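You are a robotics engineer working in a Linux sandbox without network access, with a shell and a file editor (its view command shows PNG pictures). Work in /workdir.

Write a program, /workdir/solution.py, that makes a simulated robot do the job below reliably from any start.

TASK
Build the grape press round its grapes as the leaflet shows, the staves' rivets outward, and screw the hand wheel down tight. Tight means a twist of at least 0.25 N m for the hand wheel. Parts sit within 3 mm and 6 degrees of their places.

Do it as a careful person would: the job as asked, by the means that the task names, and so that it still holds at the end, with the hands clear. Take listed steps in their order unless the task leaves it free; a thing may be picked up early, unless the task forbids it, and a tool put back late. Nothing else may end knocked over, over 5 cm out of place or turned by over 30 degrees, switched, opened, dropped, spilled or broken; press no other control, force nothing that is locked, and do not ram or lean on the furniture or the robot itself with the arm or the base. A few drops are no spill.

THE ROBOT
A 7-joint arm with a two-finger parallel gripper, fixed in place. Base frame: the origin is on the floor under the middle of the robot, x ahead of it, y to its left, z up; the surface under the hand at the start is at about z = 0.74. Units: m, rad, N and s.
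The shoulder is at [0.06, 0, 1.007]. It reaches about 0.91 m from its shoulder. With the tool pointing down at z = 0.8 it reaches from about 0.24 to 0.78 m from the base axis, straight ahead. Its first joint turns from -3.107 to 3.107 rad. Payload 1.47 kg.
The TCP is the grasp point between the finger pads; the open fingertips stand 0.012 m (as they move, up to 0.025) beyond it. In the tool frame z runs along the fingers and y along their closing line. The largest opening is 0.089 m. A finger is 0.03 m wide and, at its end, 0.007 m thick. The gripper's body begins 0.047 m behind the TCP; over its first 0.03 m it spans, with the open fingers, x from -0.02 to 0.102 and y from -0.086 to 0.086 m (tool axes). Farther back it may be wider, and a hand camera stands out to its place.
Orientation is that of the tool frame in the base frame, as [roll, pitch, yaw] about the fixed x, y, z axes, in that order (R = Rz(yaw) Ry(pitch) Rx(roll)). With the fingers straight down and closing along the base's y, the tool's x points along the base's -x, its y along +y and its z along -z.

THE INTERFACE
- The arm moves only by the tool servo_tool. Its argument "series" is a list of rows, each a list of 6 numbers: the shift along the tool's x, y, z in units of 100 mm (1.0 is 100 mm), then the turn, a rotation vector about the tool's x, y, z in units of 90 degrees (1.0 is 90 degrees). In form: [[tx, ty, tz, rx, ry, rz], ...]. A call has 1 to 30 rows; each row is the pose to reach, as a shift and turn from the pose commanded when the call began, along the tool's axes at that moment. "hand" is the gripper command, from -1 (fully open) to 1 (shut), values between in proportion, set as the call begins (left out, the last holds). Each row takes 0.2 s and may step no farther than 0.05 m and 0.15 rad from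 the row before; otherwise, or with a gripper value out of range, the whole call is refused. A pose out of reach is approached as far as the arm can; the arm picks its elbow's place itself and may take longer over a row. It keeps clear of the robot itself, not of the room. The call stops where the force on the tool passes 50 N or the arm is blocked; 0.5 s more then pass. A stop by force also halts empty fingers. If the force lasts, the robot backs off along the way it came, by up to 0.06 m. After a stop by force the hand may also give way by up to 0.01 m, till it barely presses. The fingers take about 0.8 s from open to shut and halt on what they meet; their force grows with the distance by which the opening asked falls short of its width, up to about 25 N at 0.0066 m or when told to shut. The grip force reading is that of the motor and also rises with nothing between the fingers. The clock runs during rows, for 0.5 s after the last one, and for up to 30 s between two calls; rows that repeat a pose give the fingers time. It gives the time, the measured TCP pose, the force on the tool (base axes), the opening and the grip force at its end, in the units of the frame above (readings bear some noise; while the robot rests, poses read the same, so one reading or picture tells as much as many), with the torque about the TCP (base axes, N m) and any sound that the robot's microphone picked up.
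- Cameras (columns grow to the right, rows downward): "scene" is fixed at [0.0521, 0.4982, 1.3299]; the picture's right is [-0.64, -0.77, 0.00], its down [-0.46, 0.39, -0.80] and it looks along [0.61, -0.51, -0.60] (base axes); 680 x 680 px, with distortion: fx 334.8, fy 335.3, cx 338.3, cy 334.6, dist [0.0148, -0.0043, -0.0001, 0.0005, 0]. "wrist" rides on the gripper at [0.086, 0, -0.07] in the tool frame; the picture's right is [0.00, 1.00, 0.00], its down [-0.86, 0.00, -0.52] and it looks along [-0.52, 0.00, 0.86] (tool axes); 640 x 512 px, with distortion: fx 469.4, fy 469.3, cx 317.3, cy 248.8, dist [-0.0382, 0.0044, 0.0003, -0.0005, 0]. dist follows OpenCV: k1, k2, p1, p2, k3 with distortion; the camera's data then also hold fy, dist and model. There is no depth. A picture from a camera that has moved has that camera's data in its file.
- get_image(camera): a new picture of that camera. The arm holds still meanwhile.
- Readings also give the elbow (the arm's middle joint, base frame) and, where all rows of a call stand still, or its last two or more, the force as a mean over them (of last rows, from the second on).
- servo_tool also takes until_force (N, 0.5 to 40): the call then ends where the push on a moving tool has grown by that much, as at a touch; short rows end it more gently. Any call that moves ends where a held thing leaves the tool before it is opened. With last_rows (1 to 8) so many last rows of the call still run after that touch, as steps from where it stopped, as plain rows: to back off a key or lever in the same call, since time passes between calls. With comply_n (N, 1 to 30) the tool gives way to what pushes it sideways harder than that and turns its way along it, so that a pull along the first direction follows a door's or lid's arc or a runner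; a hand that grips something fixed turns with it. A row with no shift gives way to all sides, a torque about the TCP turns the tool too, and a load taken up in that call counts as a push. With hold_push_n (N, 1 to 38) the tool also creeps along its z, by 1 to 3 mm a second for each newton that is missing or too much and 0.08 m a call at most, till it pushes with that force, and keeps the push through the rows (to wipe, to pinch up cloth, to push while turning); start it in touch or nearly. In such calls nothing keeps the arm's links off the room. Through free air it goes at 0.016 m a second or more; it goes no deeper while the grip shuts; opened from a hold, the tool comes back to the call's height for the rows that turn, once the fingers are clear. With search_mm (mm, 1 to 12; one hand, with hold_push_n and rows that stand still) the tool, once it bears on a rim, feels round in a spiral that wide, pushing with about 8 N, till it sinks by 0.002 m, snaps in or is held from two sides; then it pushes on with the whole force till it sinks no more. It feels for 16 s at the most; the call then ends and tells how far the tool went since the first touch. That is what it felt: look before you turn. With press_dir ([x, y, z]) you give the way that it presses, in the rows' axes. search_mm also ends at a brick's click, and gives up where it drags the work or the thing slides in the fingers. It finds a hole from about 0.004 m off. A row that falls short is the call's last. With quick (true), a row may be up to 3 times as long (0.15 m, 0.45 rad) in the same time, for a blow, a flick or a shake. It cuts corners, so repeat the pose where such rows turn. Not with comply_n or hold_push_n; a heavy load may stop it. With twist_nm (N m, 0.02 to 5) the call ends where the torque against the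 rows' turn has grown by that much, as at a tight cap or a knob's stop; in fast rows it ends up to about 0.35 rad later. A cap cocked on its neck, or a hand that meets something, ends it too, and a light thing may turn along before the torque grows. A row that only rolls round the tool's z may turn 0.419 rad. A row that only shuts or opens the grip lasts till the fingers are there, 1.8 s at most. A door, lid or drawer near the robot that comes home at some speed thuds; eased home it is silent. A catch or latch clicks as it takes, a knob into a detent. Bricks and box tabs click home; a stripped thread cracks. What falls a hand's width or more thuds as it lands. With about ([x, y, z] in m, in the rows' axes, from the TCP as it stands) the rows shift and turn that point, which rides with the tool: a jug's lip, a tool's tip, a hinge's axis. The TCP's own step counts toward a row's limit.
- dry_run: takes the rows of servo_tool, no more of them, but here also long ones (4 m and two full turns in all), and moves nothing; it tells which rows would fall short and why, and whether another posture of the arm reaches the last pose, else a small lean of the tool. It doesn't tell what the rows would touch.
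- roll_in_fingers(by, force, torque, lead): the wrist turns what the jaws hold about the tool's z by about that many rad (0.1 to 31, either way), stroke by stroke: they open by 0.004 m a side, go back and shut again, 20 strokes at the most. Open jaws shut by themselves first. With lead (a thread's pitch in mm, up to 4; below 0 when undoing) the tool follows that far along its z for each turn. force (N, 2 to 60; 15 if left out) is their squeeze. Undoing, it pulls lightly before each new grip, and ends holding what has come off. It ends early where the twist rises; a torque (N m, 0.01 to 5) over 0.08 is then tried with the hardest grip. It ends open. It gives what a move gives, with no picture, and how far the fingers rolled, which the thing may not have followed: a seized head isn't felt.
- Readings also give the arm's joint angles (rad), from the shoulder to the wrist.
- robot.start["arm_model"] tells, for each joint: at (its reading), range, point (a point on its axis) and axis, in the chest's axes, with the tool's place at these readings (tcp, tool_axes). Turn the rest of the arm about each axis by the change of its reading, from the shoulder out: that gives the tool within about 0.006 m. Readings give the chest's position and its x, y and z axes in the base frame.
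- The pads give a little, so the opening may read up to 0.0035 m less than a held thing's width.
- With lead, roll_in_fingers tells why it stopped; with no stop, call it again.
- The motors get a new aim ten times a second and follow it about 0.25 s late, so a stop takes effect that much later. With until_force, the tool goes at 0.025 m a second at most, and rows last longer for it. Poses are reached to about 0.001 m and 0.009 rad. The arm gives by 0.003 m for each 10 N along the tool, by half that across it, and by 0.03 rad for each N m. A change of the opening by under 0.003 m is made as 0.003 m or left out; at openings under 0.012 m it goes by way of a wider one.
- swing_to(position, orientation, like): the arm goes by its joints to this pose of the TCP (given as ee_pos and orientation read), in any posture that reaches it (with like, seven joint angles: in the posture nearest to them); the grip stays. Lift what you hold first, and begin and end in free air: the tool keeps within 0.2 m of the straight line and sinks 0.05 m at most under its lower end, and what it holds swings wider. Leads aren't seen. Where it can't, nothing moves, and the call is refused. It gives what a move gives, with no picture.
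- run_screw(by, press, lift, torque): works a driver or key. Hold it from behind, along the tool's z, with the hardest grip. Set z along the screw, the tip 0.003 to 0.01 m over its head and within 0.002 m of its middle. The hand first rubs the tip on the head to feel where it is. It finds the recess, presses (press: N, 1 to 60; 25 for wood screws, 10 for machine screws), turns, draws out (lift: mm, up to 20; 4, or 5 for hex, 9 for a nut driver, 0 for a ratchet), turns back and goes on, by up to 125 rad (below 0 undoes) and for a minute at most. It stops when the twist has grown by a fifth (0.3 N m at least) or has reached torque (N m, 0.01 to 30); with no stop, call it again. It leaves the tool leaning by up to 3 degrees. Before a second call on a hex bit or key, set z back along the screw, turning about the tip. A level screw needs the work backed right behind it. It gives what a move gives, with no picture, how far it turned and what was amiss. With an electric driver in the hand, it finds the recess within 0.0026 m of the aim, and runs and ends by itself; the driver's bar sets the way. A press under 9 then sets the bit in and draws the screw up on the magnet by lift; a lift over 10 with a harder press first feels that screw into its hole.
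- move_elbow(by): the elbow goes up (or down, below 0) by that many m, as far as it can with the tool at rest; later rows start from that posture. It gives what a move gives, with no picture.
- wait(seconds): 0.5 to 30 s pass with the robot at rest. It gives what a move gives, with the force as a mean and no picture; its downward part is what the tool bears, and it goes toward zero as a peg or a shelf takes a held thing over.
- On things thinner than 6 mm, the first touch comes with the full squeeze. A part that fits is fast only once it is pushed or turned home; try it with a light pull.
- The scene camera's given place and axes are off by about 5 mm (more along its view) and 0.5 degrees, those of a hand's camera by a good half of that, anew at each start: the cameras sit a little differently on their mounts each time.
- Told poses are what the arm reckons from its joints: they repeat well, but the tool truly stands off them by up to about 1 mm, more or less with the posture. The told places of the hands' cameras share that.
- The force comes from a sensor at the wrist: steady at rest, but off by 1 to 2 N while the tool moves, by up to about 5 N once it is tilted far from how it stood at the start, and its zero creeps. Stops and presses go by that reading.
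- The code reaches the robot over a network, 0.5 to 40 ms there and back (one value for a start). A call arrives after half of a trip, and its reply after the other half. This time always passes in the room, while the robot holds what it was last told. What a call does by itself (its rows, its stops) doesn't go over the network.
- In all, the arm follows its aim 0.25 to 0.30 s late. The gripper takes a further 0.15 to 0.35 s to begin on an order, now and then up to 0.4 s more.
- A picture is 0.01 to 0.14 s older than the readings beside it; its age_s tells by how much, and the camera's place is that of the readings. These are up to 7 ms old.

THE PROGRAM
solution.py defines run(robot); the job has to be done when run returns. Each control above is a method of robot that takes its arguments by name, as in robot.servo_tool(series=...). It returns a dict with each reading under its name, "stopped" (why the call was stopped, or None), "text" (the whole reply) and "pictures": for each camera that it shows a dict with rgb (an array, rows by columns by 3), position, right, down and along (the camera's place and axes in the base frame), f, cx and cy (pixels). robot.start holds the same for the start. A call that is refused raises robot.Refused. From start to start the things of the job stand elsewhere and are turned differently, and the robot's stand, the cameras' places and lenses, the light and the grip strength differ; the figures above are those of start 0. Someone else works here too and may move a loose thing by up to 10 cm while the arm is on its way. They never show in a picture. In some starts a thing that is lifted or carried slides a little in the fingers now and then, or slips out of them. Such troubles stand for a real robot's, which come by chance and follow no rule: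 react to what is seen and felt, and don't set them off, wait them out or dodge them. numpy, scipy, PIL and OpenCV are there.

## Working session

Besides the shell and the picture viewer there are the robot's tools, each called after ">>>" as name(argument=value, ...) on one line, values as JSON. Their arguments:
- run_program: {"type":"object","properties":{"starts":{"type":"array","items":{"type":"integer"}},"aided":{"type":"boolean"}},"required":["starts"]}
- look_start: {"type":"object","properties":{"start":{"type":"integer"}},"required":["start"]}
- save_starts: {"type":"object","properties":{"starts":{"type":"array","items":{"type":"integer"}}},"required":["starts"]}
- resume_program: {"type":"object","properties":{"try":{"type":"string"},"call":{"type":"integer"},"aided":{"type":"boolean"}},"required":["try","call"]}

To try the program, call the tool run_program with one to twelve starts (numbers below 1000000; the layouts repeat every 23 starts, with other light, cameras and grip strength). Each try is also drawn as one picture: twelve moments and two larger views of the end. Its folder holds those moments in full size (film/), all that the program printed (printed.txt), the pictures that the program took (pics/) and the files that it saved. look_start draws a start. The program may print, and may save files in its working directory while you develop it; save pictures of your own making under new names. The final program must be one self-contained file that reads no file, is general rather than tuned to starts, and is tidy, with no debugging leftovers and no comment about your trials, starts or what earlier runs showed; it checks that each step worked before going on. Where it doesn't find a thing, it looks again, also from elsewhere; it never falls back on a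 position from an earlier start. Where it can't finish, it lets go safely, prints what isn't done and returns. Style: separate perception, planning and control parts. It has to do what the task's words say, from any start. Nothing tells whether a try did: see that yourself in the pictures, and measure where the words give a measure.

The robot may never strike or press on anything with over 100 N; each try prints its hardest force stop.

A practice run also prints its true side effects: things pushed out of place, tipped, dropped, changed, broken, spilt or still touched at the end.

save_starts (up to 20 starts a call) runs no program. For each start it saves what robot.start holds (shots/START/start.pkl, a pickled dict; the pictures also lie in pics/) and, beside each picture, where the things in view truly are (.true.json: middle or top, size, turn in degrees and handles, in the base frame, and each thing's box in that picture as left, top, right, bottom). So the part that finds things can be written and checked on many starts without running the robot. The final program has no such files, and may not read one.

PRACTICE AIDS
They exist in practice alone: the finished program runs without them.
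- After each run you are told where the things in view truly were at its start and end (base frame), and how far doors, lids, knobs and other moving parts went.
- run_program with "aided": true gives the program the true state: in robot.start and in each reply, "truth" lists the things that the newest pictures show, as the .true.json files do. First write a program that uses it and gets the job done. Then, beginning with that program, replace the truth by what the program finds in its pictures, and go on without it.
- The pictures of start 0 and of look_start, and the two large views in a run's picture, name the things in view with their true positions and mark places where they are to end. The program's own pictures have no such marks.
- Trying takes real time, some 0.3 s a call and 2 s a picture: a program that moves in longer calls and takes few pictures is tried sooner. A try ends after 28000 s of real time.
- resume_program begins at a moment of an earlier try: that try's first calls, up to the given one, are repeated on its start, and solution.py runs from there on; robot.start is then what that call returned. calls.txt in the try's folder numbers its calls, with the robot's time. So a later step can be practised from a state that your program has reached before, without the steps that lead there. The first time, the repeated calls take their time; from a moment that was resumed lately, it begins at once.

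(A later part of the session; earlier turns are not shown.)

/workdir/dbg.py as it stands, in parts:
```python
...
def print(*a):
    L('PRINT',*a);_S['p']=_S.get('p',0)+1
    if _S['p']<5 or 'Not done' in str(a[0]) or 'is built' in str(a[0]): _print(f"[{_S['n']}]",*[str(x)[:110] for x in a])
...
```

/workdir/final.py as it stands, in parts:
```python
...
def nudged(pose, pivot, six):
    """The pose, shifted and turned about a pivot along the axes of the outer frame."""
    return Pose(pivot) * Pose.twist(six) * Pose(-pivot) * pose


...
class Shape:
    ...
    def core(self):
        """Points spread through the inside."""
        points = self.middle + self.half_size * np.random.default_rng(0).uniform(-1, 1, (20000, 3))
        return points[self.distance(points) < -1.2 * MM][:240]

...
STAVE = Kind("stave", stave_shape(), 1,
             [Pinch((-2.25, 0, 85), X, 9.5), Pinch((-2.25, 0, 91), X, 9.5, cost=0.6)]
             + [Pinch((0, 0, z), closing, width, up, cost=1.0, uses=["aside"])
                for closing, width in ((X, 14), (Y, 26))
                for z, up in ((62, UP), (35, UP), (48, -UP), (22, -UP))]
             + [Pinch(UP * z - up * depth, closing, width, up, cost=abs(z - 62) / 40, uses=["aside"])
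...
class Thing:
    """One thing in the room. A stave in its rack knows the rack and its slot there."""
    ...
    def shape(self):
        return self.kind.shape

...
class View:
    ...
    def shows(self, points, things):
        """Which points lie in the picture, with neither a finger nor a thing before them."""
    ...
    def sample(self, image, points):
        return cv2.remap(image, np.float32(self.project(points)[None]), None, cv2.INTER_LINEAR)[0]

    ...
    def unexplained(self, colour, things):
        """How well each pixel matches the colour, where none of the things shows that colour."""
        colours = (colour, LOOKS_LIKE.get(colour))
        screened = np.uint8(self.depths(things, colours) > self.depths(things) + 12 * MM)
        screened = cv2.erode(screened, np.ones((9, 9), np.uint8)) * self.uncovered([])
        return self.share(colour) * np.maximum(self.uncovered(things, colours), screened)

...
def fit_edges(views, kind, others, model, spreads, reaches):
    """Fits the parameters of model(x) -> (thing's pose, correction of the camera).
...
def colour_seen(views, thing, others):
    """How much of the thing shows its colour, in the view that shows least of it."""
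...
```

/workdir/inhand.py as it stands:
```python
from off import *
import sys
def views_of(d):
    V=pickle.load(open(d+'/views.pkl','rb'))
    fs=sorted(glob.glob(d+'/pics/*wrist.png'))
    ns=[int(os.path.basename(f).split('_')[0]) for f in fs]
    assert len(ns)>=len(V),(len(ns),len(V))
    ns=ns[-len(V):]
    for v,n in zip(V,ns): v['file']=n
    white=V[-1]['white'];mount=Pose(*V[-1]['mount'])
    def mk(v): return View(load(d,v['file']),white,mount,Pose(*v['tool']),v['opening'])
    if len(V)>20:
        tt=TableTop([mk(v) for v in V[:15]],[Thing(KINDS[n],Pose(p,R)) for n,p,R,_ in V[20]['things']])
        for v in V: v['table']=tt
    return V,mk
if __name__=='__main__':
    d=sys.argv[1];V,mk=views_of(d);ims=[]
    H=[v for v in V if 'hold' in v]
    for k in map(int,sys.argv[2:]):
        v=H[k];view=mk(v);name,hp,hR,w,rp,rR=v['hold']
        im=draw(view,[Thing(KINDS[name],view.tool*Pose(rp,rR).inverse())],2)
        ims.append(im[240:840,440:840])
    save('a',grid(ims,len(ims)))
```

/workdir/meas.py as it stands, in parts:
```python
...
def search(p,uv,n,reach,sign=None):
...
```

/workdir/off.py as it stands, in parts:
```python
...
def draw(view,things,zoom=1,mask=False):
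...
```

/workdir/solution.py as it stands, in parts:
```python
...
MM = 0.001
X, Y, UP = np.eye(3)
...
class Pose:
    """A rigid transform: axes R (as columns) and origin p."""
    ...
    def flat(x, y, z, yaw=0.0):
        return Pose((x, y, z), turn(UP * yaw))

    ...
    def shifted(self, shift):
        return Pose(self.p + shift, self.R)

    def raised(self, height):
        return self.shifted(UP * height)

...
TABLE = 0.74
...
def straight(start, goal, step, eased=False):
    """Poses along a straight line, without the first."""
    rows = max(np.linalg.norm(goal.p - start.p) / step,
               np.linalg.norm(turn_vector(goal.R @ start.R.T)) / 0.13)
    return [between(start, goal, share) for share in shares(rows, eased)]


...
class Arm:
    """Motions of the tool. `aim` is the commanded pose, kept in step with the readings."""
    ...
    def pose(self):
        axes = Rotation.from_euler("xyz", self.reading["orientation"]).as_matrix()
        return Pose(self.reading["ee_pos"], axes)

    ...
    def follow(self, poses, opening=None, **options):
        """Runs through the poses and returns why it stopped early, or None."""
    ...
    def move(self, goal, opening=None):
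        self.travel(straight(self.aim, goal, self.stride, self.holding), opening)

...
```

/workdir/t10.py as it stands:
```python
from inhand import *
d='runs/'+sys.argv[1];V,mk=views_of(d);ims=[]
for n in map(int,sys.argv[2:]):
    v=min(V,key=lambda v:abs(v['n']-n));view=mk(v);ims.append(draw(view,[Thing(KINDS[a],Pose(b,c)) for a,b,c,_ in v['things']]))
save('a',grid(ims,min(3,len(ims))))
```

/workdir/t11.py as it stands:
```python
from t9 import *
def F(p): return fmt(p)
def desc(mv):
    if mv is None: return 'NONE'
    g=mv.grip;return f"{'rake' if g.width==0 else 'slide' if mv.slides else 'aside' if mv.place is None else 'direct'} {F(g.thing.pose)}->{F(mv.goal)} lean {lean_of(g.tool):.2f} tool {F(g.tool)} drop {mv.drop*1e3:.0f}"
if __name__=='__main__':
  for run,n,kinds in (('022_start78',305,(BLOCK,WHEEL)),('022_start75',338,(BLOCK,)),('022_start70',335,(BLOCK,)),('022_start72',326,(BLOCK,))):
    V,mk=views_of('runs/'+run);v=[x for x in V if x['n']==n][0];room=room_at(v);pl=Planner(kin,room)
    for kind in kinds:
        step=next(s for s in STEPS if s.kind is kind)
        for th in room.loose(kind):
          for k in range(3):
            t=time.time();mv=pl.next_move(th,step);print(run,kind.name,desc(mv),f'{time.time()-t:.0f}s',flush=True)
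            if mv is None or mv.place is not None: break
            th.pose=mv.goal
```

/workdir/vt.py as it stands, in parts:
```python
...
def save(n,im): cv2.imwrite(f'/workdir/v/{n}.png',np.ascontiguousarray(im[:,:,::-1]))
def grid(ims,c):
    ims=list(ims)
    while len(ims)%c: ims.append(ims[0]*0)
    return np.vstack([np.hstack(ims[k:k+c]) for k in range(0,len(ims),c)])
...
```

View /workdir/runs/031_start154/film.png

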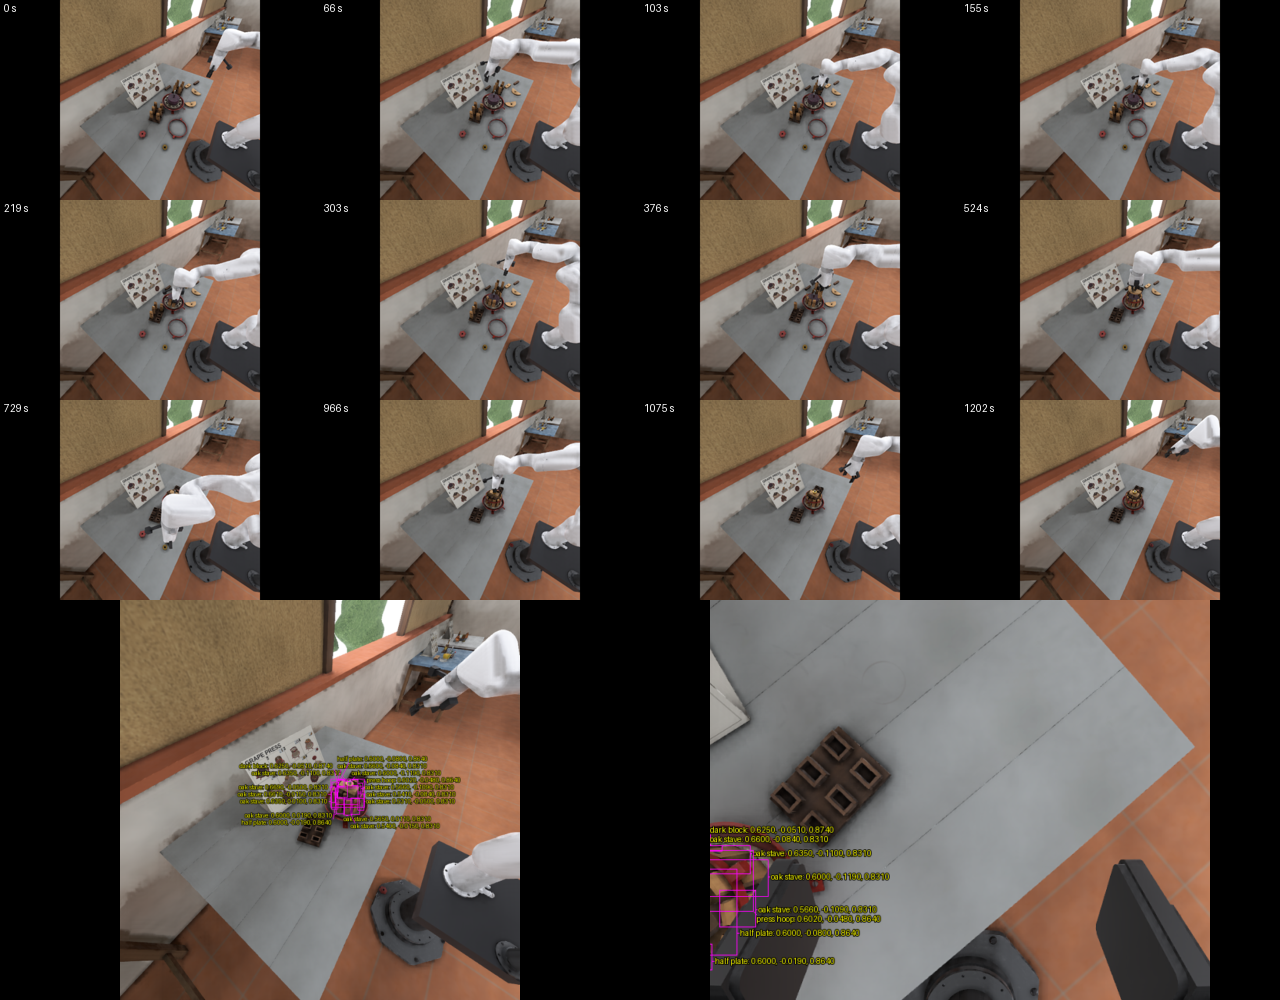

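```bash
cd /workdir && python3 - <<'EOF'
import re,glob
for f in sorted(glob.glob('runs/0[23]*/log.txt')):
    L=open(f).read().split('\n')
    for i,l in enumerate(L):
        if 'hold_seen hand wheel' in l:
            seg=L[i:i+6]
            if not any('roll_in' in s for s in seg): continue
            w=[re.search(r' w([\d.]+) F (\[.*?\])',s) for s in L[i-2:i+6]];w=[m for m in w if m]
            left=[s.split('left')[1].split()[0] for s in seg if 'lower' in s]
            print(f.split('/')[1],re.search(r'at pads (.*?) [\d.]+s',l)[1],[m[1] for m in w[:4]],w[2][2],left,[s.split('J3')[1][5:45] for s in seg if 'roll_in' in s][0])
EOF
OMP_NUM_THREADS=1 python3 - <<'EOF'
import sys;sys.argv=['x']
from inhand import *
ims=[]
for run,ns in (('031_start154',(403,410,442)),('031_start150',(123,130,216))):
    V,mk=views_of('runs/'+run)
    for n in ns:
        v=min(V,key=lambda v:abs(v['n']-n));view=mk(v);ims.append(draw(view,[])[60:,60:580])
save('a',grid(ims,3))
EOF
```

```text
021_start71 d[0.9, 0.2, 0.9]r[0.1, 0.0, 0.1] ['51.6', '51.6', '51.6', '64.8'] [0.7, 0.0, -1.6] ['11.4'] 
021_start73 d[-1.0, -0.4, -0.6]r[0.0, 0.3, -0.0] ['52.0', '52.0', '52.0', '65.6'] [-0.4, -0.8, -1.8] ['13.0'] 
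022_start68 d[-0.3, 0.3, -0.1]r[-0.2, 0.2, 0.1] ['49.9', '49.9', '49.9', '74.8'] [-0.3, -0.8, -3.8] ['10.5']  
022_start69 d[-1.4, -0.4, -0.5]r[-0.1, 0.5, -0.0] ['52.1', '52.1', '52.1', '65.1'] [0.1, -0.1, -1.6] ['10.6']  
022_start70 d[-0.6, 1.0, -0.3]r[0.1, 0.2, 0.2] ['51.9', '51.9', '51.9', '65.1'] [-1.2, 0.6, -0.8] ['13.0']  
022_start72 d[-0.1, -0.0, 0.3]r[-0.0, 0.3, 0.0] ['50.0', '50.0', '50.0', '74.7'] [-0.2, 0.0, -1.4] ['12.9']  
022_start74 d[-0.5, 0.3, -0.4]r[-0.1, 0.1, 0.0] ['49.9', '49.9', '49.9', '74.8'] [-2.2, -0.8, 0.2] ['13.2'] 
022_start75 d[-0.4, 0.8, 0.2]r[0.0, 0.3, 0.0] ['51.9', '51.9', '51.9', '65.6'] [-0.3, -0.7, -2.5] ['13.1'] 
022_start76 d[-0.4, 0.1, -0.1]r[-0.0, 0.3, -0.0] ['52.1', '52.1', '52.1', '65.6'] [-1.0, -1.1, -2.6] ['11.3']  
023_start101 d[-0.3, 0.5, -0.0]r[-0.0, 0.2, 0.1] ['52.0', '52.0', '52.0', '65.6'] [-1.3, -0.9, -2.3] ['11.6']  
023_start80 d[-0.4, 0.2, -0.2]r[0.2, 0.2, -0.1] ['51.7', '51.7', '51.7', '65.0'] [-2.1, -0.1, -0.8] ['12.7']  
023_start81 d[-0.3, 0.4, 0.0]r[-0.1, 0.2, -0.0] ['51.6', '51.6', '51.6', '64.8'] [-0.4, 0.4, -1.8] ['12.8']  
023_start83 d[-1.3, -0.6, -0.6]r[-0.1, 0.4, -0.2] ['50.8', '50.8', '50.0', '74.8'] [0.4, -0.3, -5.9] ['10.8']  
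023_start84 d[-0.4, -0.2, 0.1]r[-0.1, 0.2, 0.1] ['50.7', '50.7', '50.7', '64.0'] [-0.7, 0.2, -2.2] ['10.1']  
029_start103 d[-0.7, 0.2, -0.3]r[0.0, 0.2, 0.0] ['51.5', '51.5', '51.5', '65.3'] [-1.8, -0.3, -1.7] ['12.2'] 
029_start106 d[-0.4, -0.1, 0.3]r[-0.1, 0.5, -0.1] ['51.9', '51.9', '51.9', '65.1'] [-0.5, -0.3, -1.2] ['12.6']  
029_start107 d[-0.1, 0.4, 0.1]r[0.1, 0.2, -0.0] ['50.0', '50.0', '50.0', '74.7'] [-0.6, 0.2, -0.4] ['12.6'] 
029_start225 d[0.0, 0.0, -0.0]r[0.2, -0.0, -0.4] ['51.2', '51.2', '50.8', '64.8'] [0.6, -1.5, -2.4] ['14.6']  
029_start232 d[-0.7, -0.3, -0.2]r[0.1, 0.3, -0.0] ['51.6', '51.6', '51.6', '64.3'] [0.4, 0.9, -2.2] ['13.3']  
029_start242 d[0.8, 0.3, 1.0]r[0.1, 0.4, 0.0] ['50.0', '50.0', '50.0', '74.9'] [0.1, 0.5, -2.7] ['10.7']  
031_start147 d[-0.3, 1.0, 0.2]r[0.2, 0.4, 0.0] ['50.0', '50.0', '50.0', '74.8'] [-0.5, 0.2, 0.3] ['9.6']  
031_start148 d[-0.0, 1.3, -0.1]r[0.3, 0.1, -0.1] ['50.8', '50.8', '50.8', '64.0'] [-0.8, 0.0, -0.4] ['12.8'] 
031_start149 d[-0.6, 0.3, -0.2]r[0.2, 0.3, -0.1] ['51.7', '51.7', '51.7', '64.8'] [-1.5, -1.0, -1.5] ['12.6'] 
031_start150 d[-0.5, 0.3, -0.1]r[0.2, 0.4, -0.0] ['51.6', '51.6', '51.6', '64.8'] [0.2, -0.1, -2.0] ['10.0']  
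031_start151 d[-0.3, -0.0, 0.0]r[-0.1, 0.3, 0.4] ['51.7', '51.7', '51.7', '64.9'] [0.8, -1.3, -1.5] ['13.4']  
031_start152 d[-0.2, -0.4, 0.1]r[0.1, 0.1, -0.3] ['51.2', '51.2', '51.2', '64.5'] [0.0, 0.1, -2.5] ['10.2'] 
031_start153 d[-0.1, 1.0, -0.3]r[0.1, 0.0, 0.1] ['51.2', '51.2', '49.9', '74.9'] [-1.8, 0.2, -1.3] ['12.6']  
031_start154 d[0.1, 0.8, 0.5]r[0.1, 0.4, 0.0] ['51.2', '51.2', '49.9', '0.0'] [0.9, 1.3, -6.3] ['9.1'] the grip shut on nothing
031_start155 d[0.1, 0.1, -0.0]r[-0.0, 0.0, 0.3] ['50.0', '50.0', '50.0', '74.8'] [0.2, -0.4, -1.4] ['13.4']  
031_start156 d[-0.2, 0.1, -0.1]r[0.1, 0.1, -0.1] ['51.1', '51.1', '50.8', '64.4'] [-0.3, 0.1, -1.9] ['13.7']  
031_start157 d[-0.7, 0.3, 0.0]r[-0.1, 0.4, 0.1] ['51.2', '51.2', '49.9', '74.9'] [-1.4, -0.7, -1.8] ['11.8']  
031_start158 d[-0.5, -0.2, 0.1]r[-0.3, 0.3, 0.1] ['51.3', '51.3', '50.0', '74.8'] [0.0, -1.1, -2.9] ['11.5'] 
```

View /workdir/v/a.png

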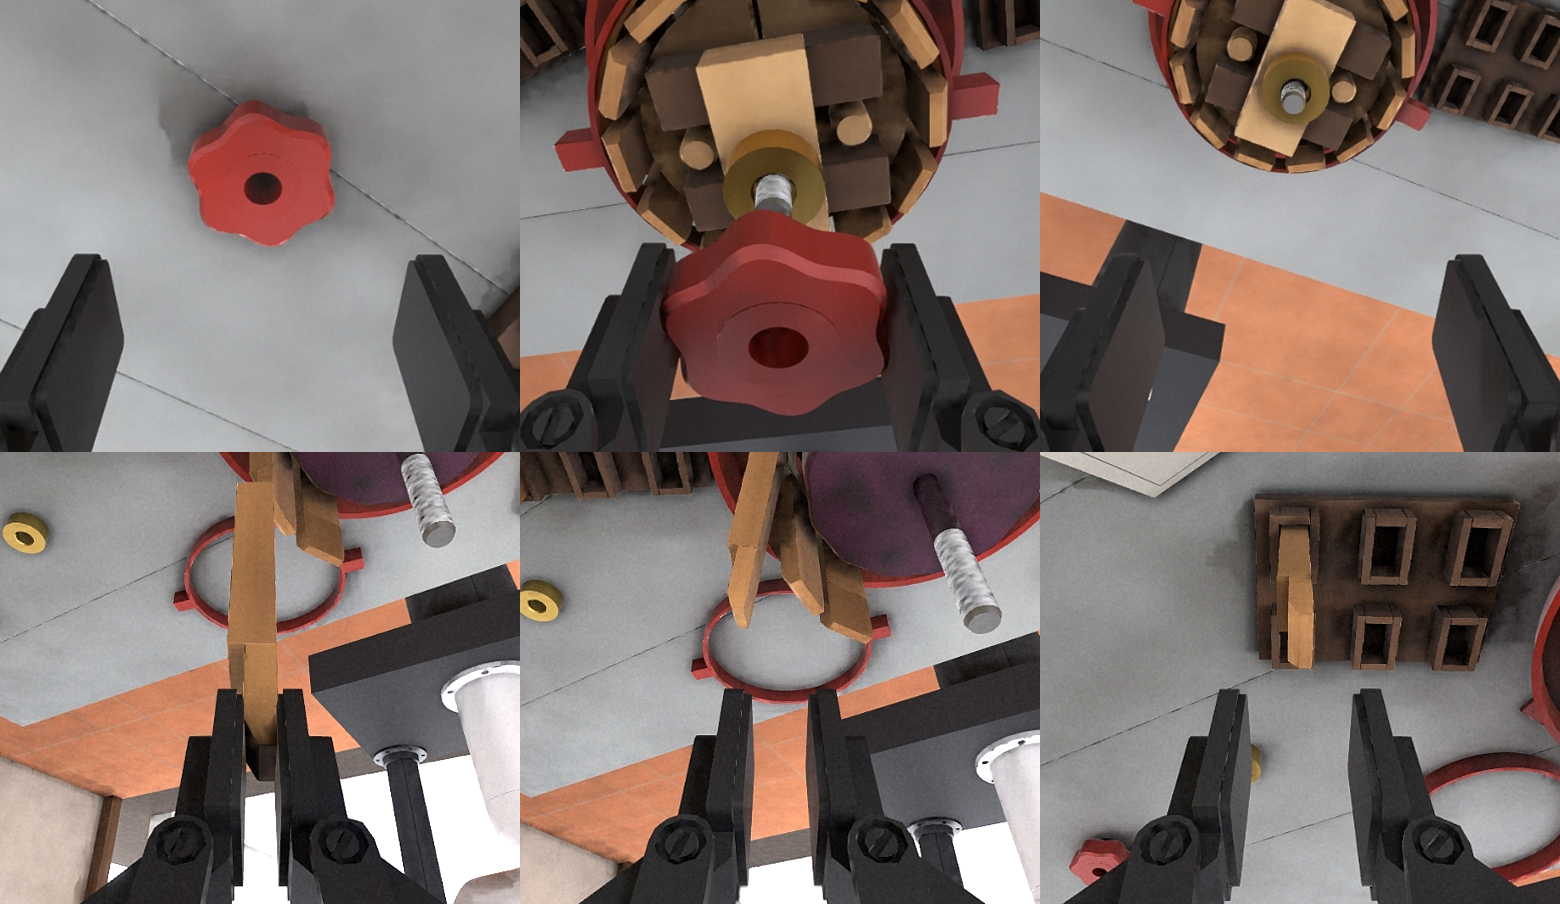

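```bash
cd /workdir && sed -n '411,414p' runs/031_start154/calls.txt; cat src/[a-f]_*.py > solution.py && cat >> solution.py <<'EOF'

def run(robot):
    arm=Arm(robot)
    def show(tag):
        r=arm.reading;p=arm.pose;print(tag,np.round((p.p-UP*TABLE)*1e3,1).tolist(),round(np.degrees(p.yaw)),round(arm.opening*1e3,1),r['force'],r['ft_torque'],round(r['time']),(r.get('stopped') or '')[:45],r.get('sound',''))
    show('start');home=arm.pose
    def creep(d,f,step=1*MM): return arm.follow(straight(arm.aim,arm.aim.raised(d),step),until_force=f)
    for off in ((0,0),(1.5,0),(0,-2.5)):
        arm.move(home.shifted(np.r_[off,-11]*MM));show(f'over {off}')
        creep(-12*MM,3);show('touch')
        creep(2.5*MM,4,0.5*MM);show('pull0')
        creep(-5*MM,3);show('touch')
        a=arm.aim
        for k in range(2):
            arm.follow([arm.aim*Pose.flat(0,0,0,0.13*(i+1)) for i in range(8)],hold_push_n=6);show('turned')
            z=arm.pose.p[2];creep(3*MM,5,0.5*MM);show('pull')
            arm.follow(straight(arm.aim,Pose((*arm.aim.p[:2],z),arm.aim.R),1*MM),until_force=6)
        arm.follow([arm.aim*Pose.flat(0,0,0,-0.13*(i+1)) for i in range(20)]);show('back')
        s=creep(8*MM,8);show('lift')
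        if s: break
        arm.move(home)
EOF
```

```text
411 778.5 s servo_tool
412 780.1 s servo_tool
413 802.7 s roll_in_fingers
414 803.9 s servo_tool
```

>>> resume_program(try="031_start154", call=411, aided=true)

```text
start 154: the program ran to its end; ended at 855 s after 39 calls; force stops 0; side effects: gp wheel is still touched; picture: runs/032_start154/film.png
truly, at the start (base frame, m): oak stave middle [0.618, 0.187, 0.807], turned 105.0 degrees; oak stave middle [0.631, 0.139, 0.807], turned 105.0 degrees; oak stave middle [0.644, 0.091, 0.807], turned 105.0 degrees; oak stave middle [0.674, 0.203, 0.807], turned 105.0 degrees; oak stave middle [0.687, 0.154, 0.807], turned 105.0 degrees; oak stave middle [0.7, 0.106, 0.807], turned 105.0 degrees; oak stave middle [0.605, -0.202, 0.807], turned -83.0 degrees; oak stave middle [0.611, -0.251, 0.807], turned -83.0 degrees; oak stave middle [0.618, -0.301, 0.807], turned -83.0 degrees; oak stave middle [0.663, -0.195, 0.807], turned -83.0 degrees; oak stave middle [0.669, -0.244, 0.807], turned -83.0 degrees; oak stave middle [0.675, -0.294, 0.807], turned -83.0 degrees; press hoop middle [0.443, 0.149, 0.748], turned 96.0 degrees; half plate middle [0.438, -0.147, 0.758], turned 133.0 degrees; dark block middle [0.758, -0.224, 0.752], turned -100.0 degrees; half plate middle [0.465, -0.339, 0.758], turned 68.0 degrees
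truly, at the end (base frame, m): oak stave middle [0.565, 0.011, 0.831], turned 120.0 degrees; oak stave middle [0.6, 0.019, 0.831], turned 90.0 degrees; oak stave middle [0.635, 0.01, 0.831], turned 60.0 degrees; oak stave middle [0.54, -0.015, 0.831], turned 150.0 degrees; oak stave middle [0.66, -0.016, 0.831], turned 30.0 degrees; oak stave middle [0.669, -0.05, 0.831], turned 0.0 degrees; oak stave middle [0.6, -0.119, 0.831], turned -90.0 degrees; oak stave middle [0.565, -0.11, 0.831], turned -120.0 degrees; oak stave middle [0.54, -0.085, 0.831], turned -150.0 degrees; oak stave middle [0.635, -0.11, 0.831], turned -60.0 degrees; oak stave middle [0.66, -0.084, 0.831], turned -30.0 degrees; oak stave middle [0.531, -0.05, 0.831], turned -180.0 degrees; press hoop middle [0.601, -0.049, 0.864], turned 89.0 degrees; half plate middle [0.6, -0.019, 0.864], turned 90.0 degrees; dark block middle [0.625, -0.051, 0.874], turned -90.0 degrees; half plate middle [0.6, -0.08, 0.864], turned -91.0 degrees
2.6] [-0.12, -0.04, 0.0] 784 stopped in row 5: the force on the tool chang 
touch [599.3, -50.0, 218.7] -10 50.7 [-0.6, 1.0, -2.4] [-0.12, -0.05, 0.0] 785 stopped in row 3: the force on the tool chang 
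turned [599.9, -49.5, 218.3] -69 50.4 [-2.6, 1.0, 3.3] [-0.08, 0.06, 0.03] 787  
pull [599.9, -49.5, 218.3] -69 50.4 [2.5, 1.4, -0.3] [-0.08, -0.02, -0.03] 789  
turned [600.0, -49.5, 218.0] -129 50.4 [0.7, 1.3, 4.3] [-0.04, 0.07, 0.03] 792  
pull [600.0, -49.5, 218.0] -129 50.4 [2.7, 1.2, 0.1] [-0.05, -0.07, 0.03] 794  
back [599.9, -50.0, 218.6] 19 50.4 [-0.8, 1.3, 3.1] [-0.02, -0.11, -0.02] 800  
lift [599.7, -50.2, 223.3] 20 50.4 [-0.2, 0.5, -2.5] [-0.07, -0.01, 0.0] 802  
over (1.5, 0) [601.4, -50.4, 224.8] -10 50.4 [-0.1, 0.4, -2.4] [-0.06, -0.01, 0.0] 804  
touch [600.3, -49.7, 218.7] -10 50.4 [-2.4, 1.6, -5.0] [-0.05, -0.04, -0.02] 806 stopped in row 6: the force on the tool chang 
pull0 [601.2, -50.3, 223.5] -10 50.4 [-0.4, 0.6, -2.3] [-0.09, -0.05, 0.0] 808  
touch [601.4, -50.3, 221.7] -10 50.4 [-0.2, 0.5, -2.2] [-0.08, -0.02, 0.0] 809 stopped in row 6: the force on the tool chang 
turned [600.4, -50.1, 218.3] -69 49.9 [-6.2, 1.1, 3.8] [-0.07, -0.04, 0.04] 812  
pull [600.4, -50.1, 218.3] -69 49.9 [-4.9, 1.1, 0.9] [-0.1, -0.11, 0.02] 814  
turned [600.1, -50.0, 218.0] -129 49.9 [-5.9, 1.6, 3.7] [-0.08, -0.01, 0.04] 817  
pull [600.1, -50.0, 218.0] -129 49.9 [-4.2, 1.4, -0.6] [-0.11, -0.17, 0.04] 819  
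back [600.9, -49.6, 218.5] 20 49.9 [-1.4, 0.8, 2.6] [-0.08, 0.07, -0.02] 824  
lift [601.0, -49.8, 224.1] 20 49.9 [-0.2, 0.5, -2.5] [-0.08, -0.02, 0.0] 827  
over (0, -2.5) [599.6, -52.4, 223.7] -10 49.9 [-0.5, 0.5, -2.3] [-0.08, -0.07, 0.01] 830  
touch [600.1, -51.3, 222.0] -10 49.9 [-0.2, 1.8, -1.3] [-0.05, -0.02, 0.01] 831 stopped in row 7: the force on the tool chang 
pull0 [600.4, -52.0, 224.3] -10 49.9 [-0.3, 0.5, -2.4] [-0.08, -0.04, 0.01] 833  
touch [600.4, -51.9, 222.2] -10 49.9 [-0.5, 0.8, -2.1] [-0.06, -0.06, 0.01] 835 stopped in row 6: the force on the tool chang 
turned [600.4, -50.0, 218.4] -69 49.9 [-1.1, 5.3, 4.0] [0.07, -0.18, 0.04] 837  
pull [600.4, -50.0, 218.4] -69 49.9 [0.9, 5.2, -0.5] [0.06, -0.3, 0.03] 839  
turned [600.2, -49.9, 218.1] -129 49.9 [-3.8, 4.4, 4.4] [0.04, -0.18, 0.04] 842  
pull [600.2, -49.9, 218.1] -129 49.9 [-1.5, 4.3, -0.1] [-0.02, -0.24, 0.04] 844  
back [600.6, -50.0, 218.6] 20 49.9 [-0.2, 4.9, 4.0] [-0.05, 0.03, -0.01] 850  
lift [600.5, -51.4, 223.3] 20 49.9 [-0.3, 0.5, -2.4] [-0.08, -0.04, 0.0] 853
```

```bash
cd /workdir && cat > t24.py <<'EOF'
from t11 import *
import re
rows=[]
for d in sys.argv[1:]:
    V,mk=views_of(d);prev=0
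    for a,b in zip(V,V[1:]):
        n0=sum(pl for n,p,R,pl in a['things'] if n=='stave');n1=sum(pl for n,p,R,pl in b['things'] if n=='stave')
        if n1==n0+1 and len(a['things'])==len(b['things']):
            k=[i for i,(x,y) in enumerate(zip(a['things'],b['things'])) if y[3] and not x[3] and y[0]=='stave'][0]
            if np.linalg.norm(a['things'][k][1]-b['things'][k][1])>1e-6: continue
            things=[Thing(KINDS[n],Pose(p,R)) for n,p,R,_ in a['things']];th=things.pop(k);view=mk(a)
            def model(x): return nudged(th.pose,th.pose(UP*10*MM),x),Pose()
            x,fit=fit_edges([view],STAVE,things,model,np.array([1*MM,1*MM,0.5*MM,.02,.02,.03]),(8,5,3,2))
            p=model(x)[0];top=UP*110*MM
            neck=STAVE.shape.core[STAVE.shape.core[:,2]>0.075]
            T=[t for t in a['truth'] if 'stave' in t['name']];t=min(T,key=lambda t:np.linalg.norm(t['centre']-th.middle)) if T else None
            print(d[5:],a['n'],f'fit {fit:.2f} col {colour_seen([view],th,things):.2f} col2 {colour_seen([view],Thing(STAVE,p),things):.2f} top {np.linalg.norm(p(top)-th.pose(top))*1e3:.1f} truth {np.linalg.norm(t["centre"]-th.middle)*1e3:.1f}',flush=True)
EOF
(OMP_NUM_THREADS=1 timeout 500 python3 t24.py runs/031_start14* runs/031_start15[0-8] > /tmp/a.txt &  OMP_NUM_THREADS=1 timeout 500 python3 t24.py runs/029_start* > /tmp/b.txt; wait); cat /tmp/a.txt /tmp/b.txt > /tmp/c.txt; wc -l /tmp/c.txt; sort -k4 -n /tmp/c.txt | head -14; echo; sort -k6 -n /tmp/c.txt | head -6; echo; sort -k10 -nr /tmp/c.txt | head -6; echo; sort -k12 -nr /tmp/c.txt | head -5;  sort -k4 -n /tmp/c.txt | awk 'NR%28==0{printf $4" "}'
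```

```text
279 /tmp/c.txt
029_start218 107 fit 0.00 col 1.00 col2 1.00 top 0.0 truth 0.7
029_start218 122 fit 0.00 col 1.00 col2 1.00 top 0.0 truth 1.0
029_start218 137 fit 0.00 col 1.00 col2 1.00 top 0.0 truth 0.8
029_start218 185 fit 0.00 col 1.00 col2 1.00 top 0.0 truth 1.1
029_start218 200 fit 0.00 col 1.00 col2 1.00 top 0.0 truth 1.2
029_start218 215 fit 0.00 col 1.00 col2 1.00 top 0.0 truth 0.9
029_start218 230 fit 0.00 col 1.00 col2 1.00 top 0.0 truth 0.4
029_start218 274 fit 0.00 col 1.00 col2 1.00 top 0.0 truth 0.6
029_start218 289 fit 0.00 col 1.00 col2 1.00 top 0.0 truth 0.5
029_start218 90 fit 0.00 col 1.00 col2 1.00 top 0.0 truth 1.1
029_start97 197 fit 0.21 col 1.00 col2 1.00 top 0.8 truth 0.5
029_start97 309 fit 0.22 col 1.00 col2 1.00 top 0.7 truth 0.7
031_start151 122 fit 0.22 col 0.94 col2 0.94 top 0.6 truth 1.0
031_start151 73 fit 0.22 col 1.00 col2 1.00 top 0.9 truth 1.3

031_start150 130 fit 0.26 col 0.68 col2 0.73 top 2.0 truth 22.5
031_start152 116 fit 0.32 col 0.90 col2 0.90 top 0.6 truth 1.2
029_start107 165 fit 0.34 col 0.91 col2 0.91 top 0.2 truth 0.8
031_start152 178 fit 0.43 col 0.91 col2 0.91 top 0.3 truth 0.9
029_start212 287 fit 0.32 col 0.92 col2 0.92 top 0.6 truth 0.8
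029_start212 303 fit 0.45 col 0.92 col2 0.91 top 0.5 truth 1.9

031_start150 130 fit 0.26 col 0.68 col2 0.73 top 2.0 truth 22.5
031_start158 221 fit 0.38 col 0.99 col2 1.00 top 1.4 truth 0.4
031_start155 181 fit 0.34 col 0.95 col2 0.94 top 1.4 truth 2.4
031_start158 191 fit 0.24 col 0.99 col2 0.99 top 1.2 truth 0.8
031_start155 196 fit 0.32 col 0.97 col2 0.97 top 1.2 truth 1.7
031_start155 150 fit 0.30 col 0.97 col2 0.98 top 1.2 truth 1.7

031_start150 130 fit 0.26 col 0.68 col2 0.73 top 2.0 truth 22.5
031_start155 181 fit 0.34 col 0.95 col2 0.94 top 1.4 truth 2.4
031_start147 183 fit 0.32 col 0.98 col2 0.99 top 0.5 truth 2.4
031_start153 146 fit 0.37 col 1.00 col2 1.00 top 0.6 truth 2.3
029_start103 197 fit 0.45 col 1.00 col2 1.00 top 0.5 truth 2.3
0.27 0.31 0.33 0.35 0.38 0.40 0.43 0.45 0.50 
```

```bash
cd /workdir && python3 - <<'EOF'
s=open('t24.py').read()
i=s.index("            def model");
s=s[:i]+'''            def proud(pose):
                P=pose(np.array([(-4,y,z) for y in (-7,0,7) for z in (116,119,122)])*MM);P=P[view.shows(P,things)]
                return (view.sample(view.unexplained('oak',things+[Thing(STAVE,pose)]),P).mean() if len(P) else -1)
            print(d[5:],a['n'],f'proud {proud(th.pose):.2f} sim12 {proud(th.pose.raised(-12*MM)):.2f} sim22 {proud(th.pose.raised(-22*MM)):.2f} shown {view.shows(th.pose(STAVE.shape.core),things).mean():.2f}',flush=True)
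'''
open('t25.py','w').write(s)
EOF
(OMP_NUM_THREADS=1 timeout 500 python3 t25.py runs/031_start14* runs/031_start15[0-8] > /tmp/a.txt &  OMP_NUM_THREADS=1 timeout 500 python3 t25.py runs/029_start* > /tmp/b.txt; wait); cat /tmp/a.txt /tmp/b.txt > /tmp/c.txt; sort -k4 -nr /tmp/c.txt | head -6; echo; grep 218 /tmp/c.txt | head -3; for k in 4 6 8 10; do sort -k$k -n /tmp/c.txt | awk -v k=$k 'NR%20==0{printf $k" "}'; echo; done; OMP_NUM_THREADS=1 python3 t10.py 029_start218 107 122 200
```

```text
029_start102 59 proud 0.09 sim12 0.11 sim22 0.11 shown 0.74
029_start102 215 proud 0.01 sim12 0.18 sim22 0.11 shown 0.67
031_start158 97 proud 0.00 sim12 0.00 sim22 0.00 shown 0.74
031_start158 82 proud 0.00 sim12 0.11 sim22 0.11 shown 0.74
031_start158 67 proud 0.00 sim12 0.15 sim22 0.11 shown 0.68
031_start158 52 proud 0.00 sim12 0.11 sim22 0.11 shown 0.74

029_start218 58 proud 0.00 sim12 0.14 sim22 0.11 shown 0.74
029_start218 75 proud 0.00 sim12 0.11 sim22 0.11 shown 0.74
029_start218 90 proud -1.00 sim12 -1.00 sim22 -1.00 shown 0.00
0.00 0.00 0.00 0.00 0.00 0.00 0.00 0.00 0.00 0.00 0.00 0.00 0.00 
0.00 0.00 0.00 0.00 0.00 0.00 0.00 0.11 0.11 0.12 0.14 0.16 0.18 
0.00 0.00 0.00 0.00 0.00 0.00 0.00 0.11 0.11 0.11 0.11 0.11 0.11 
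0.66 0.67 0.68 0.68 0.69 0.71 0.74 0.74 0.74 0.74 0.74 0.74 0.74 
```

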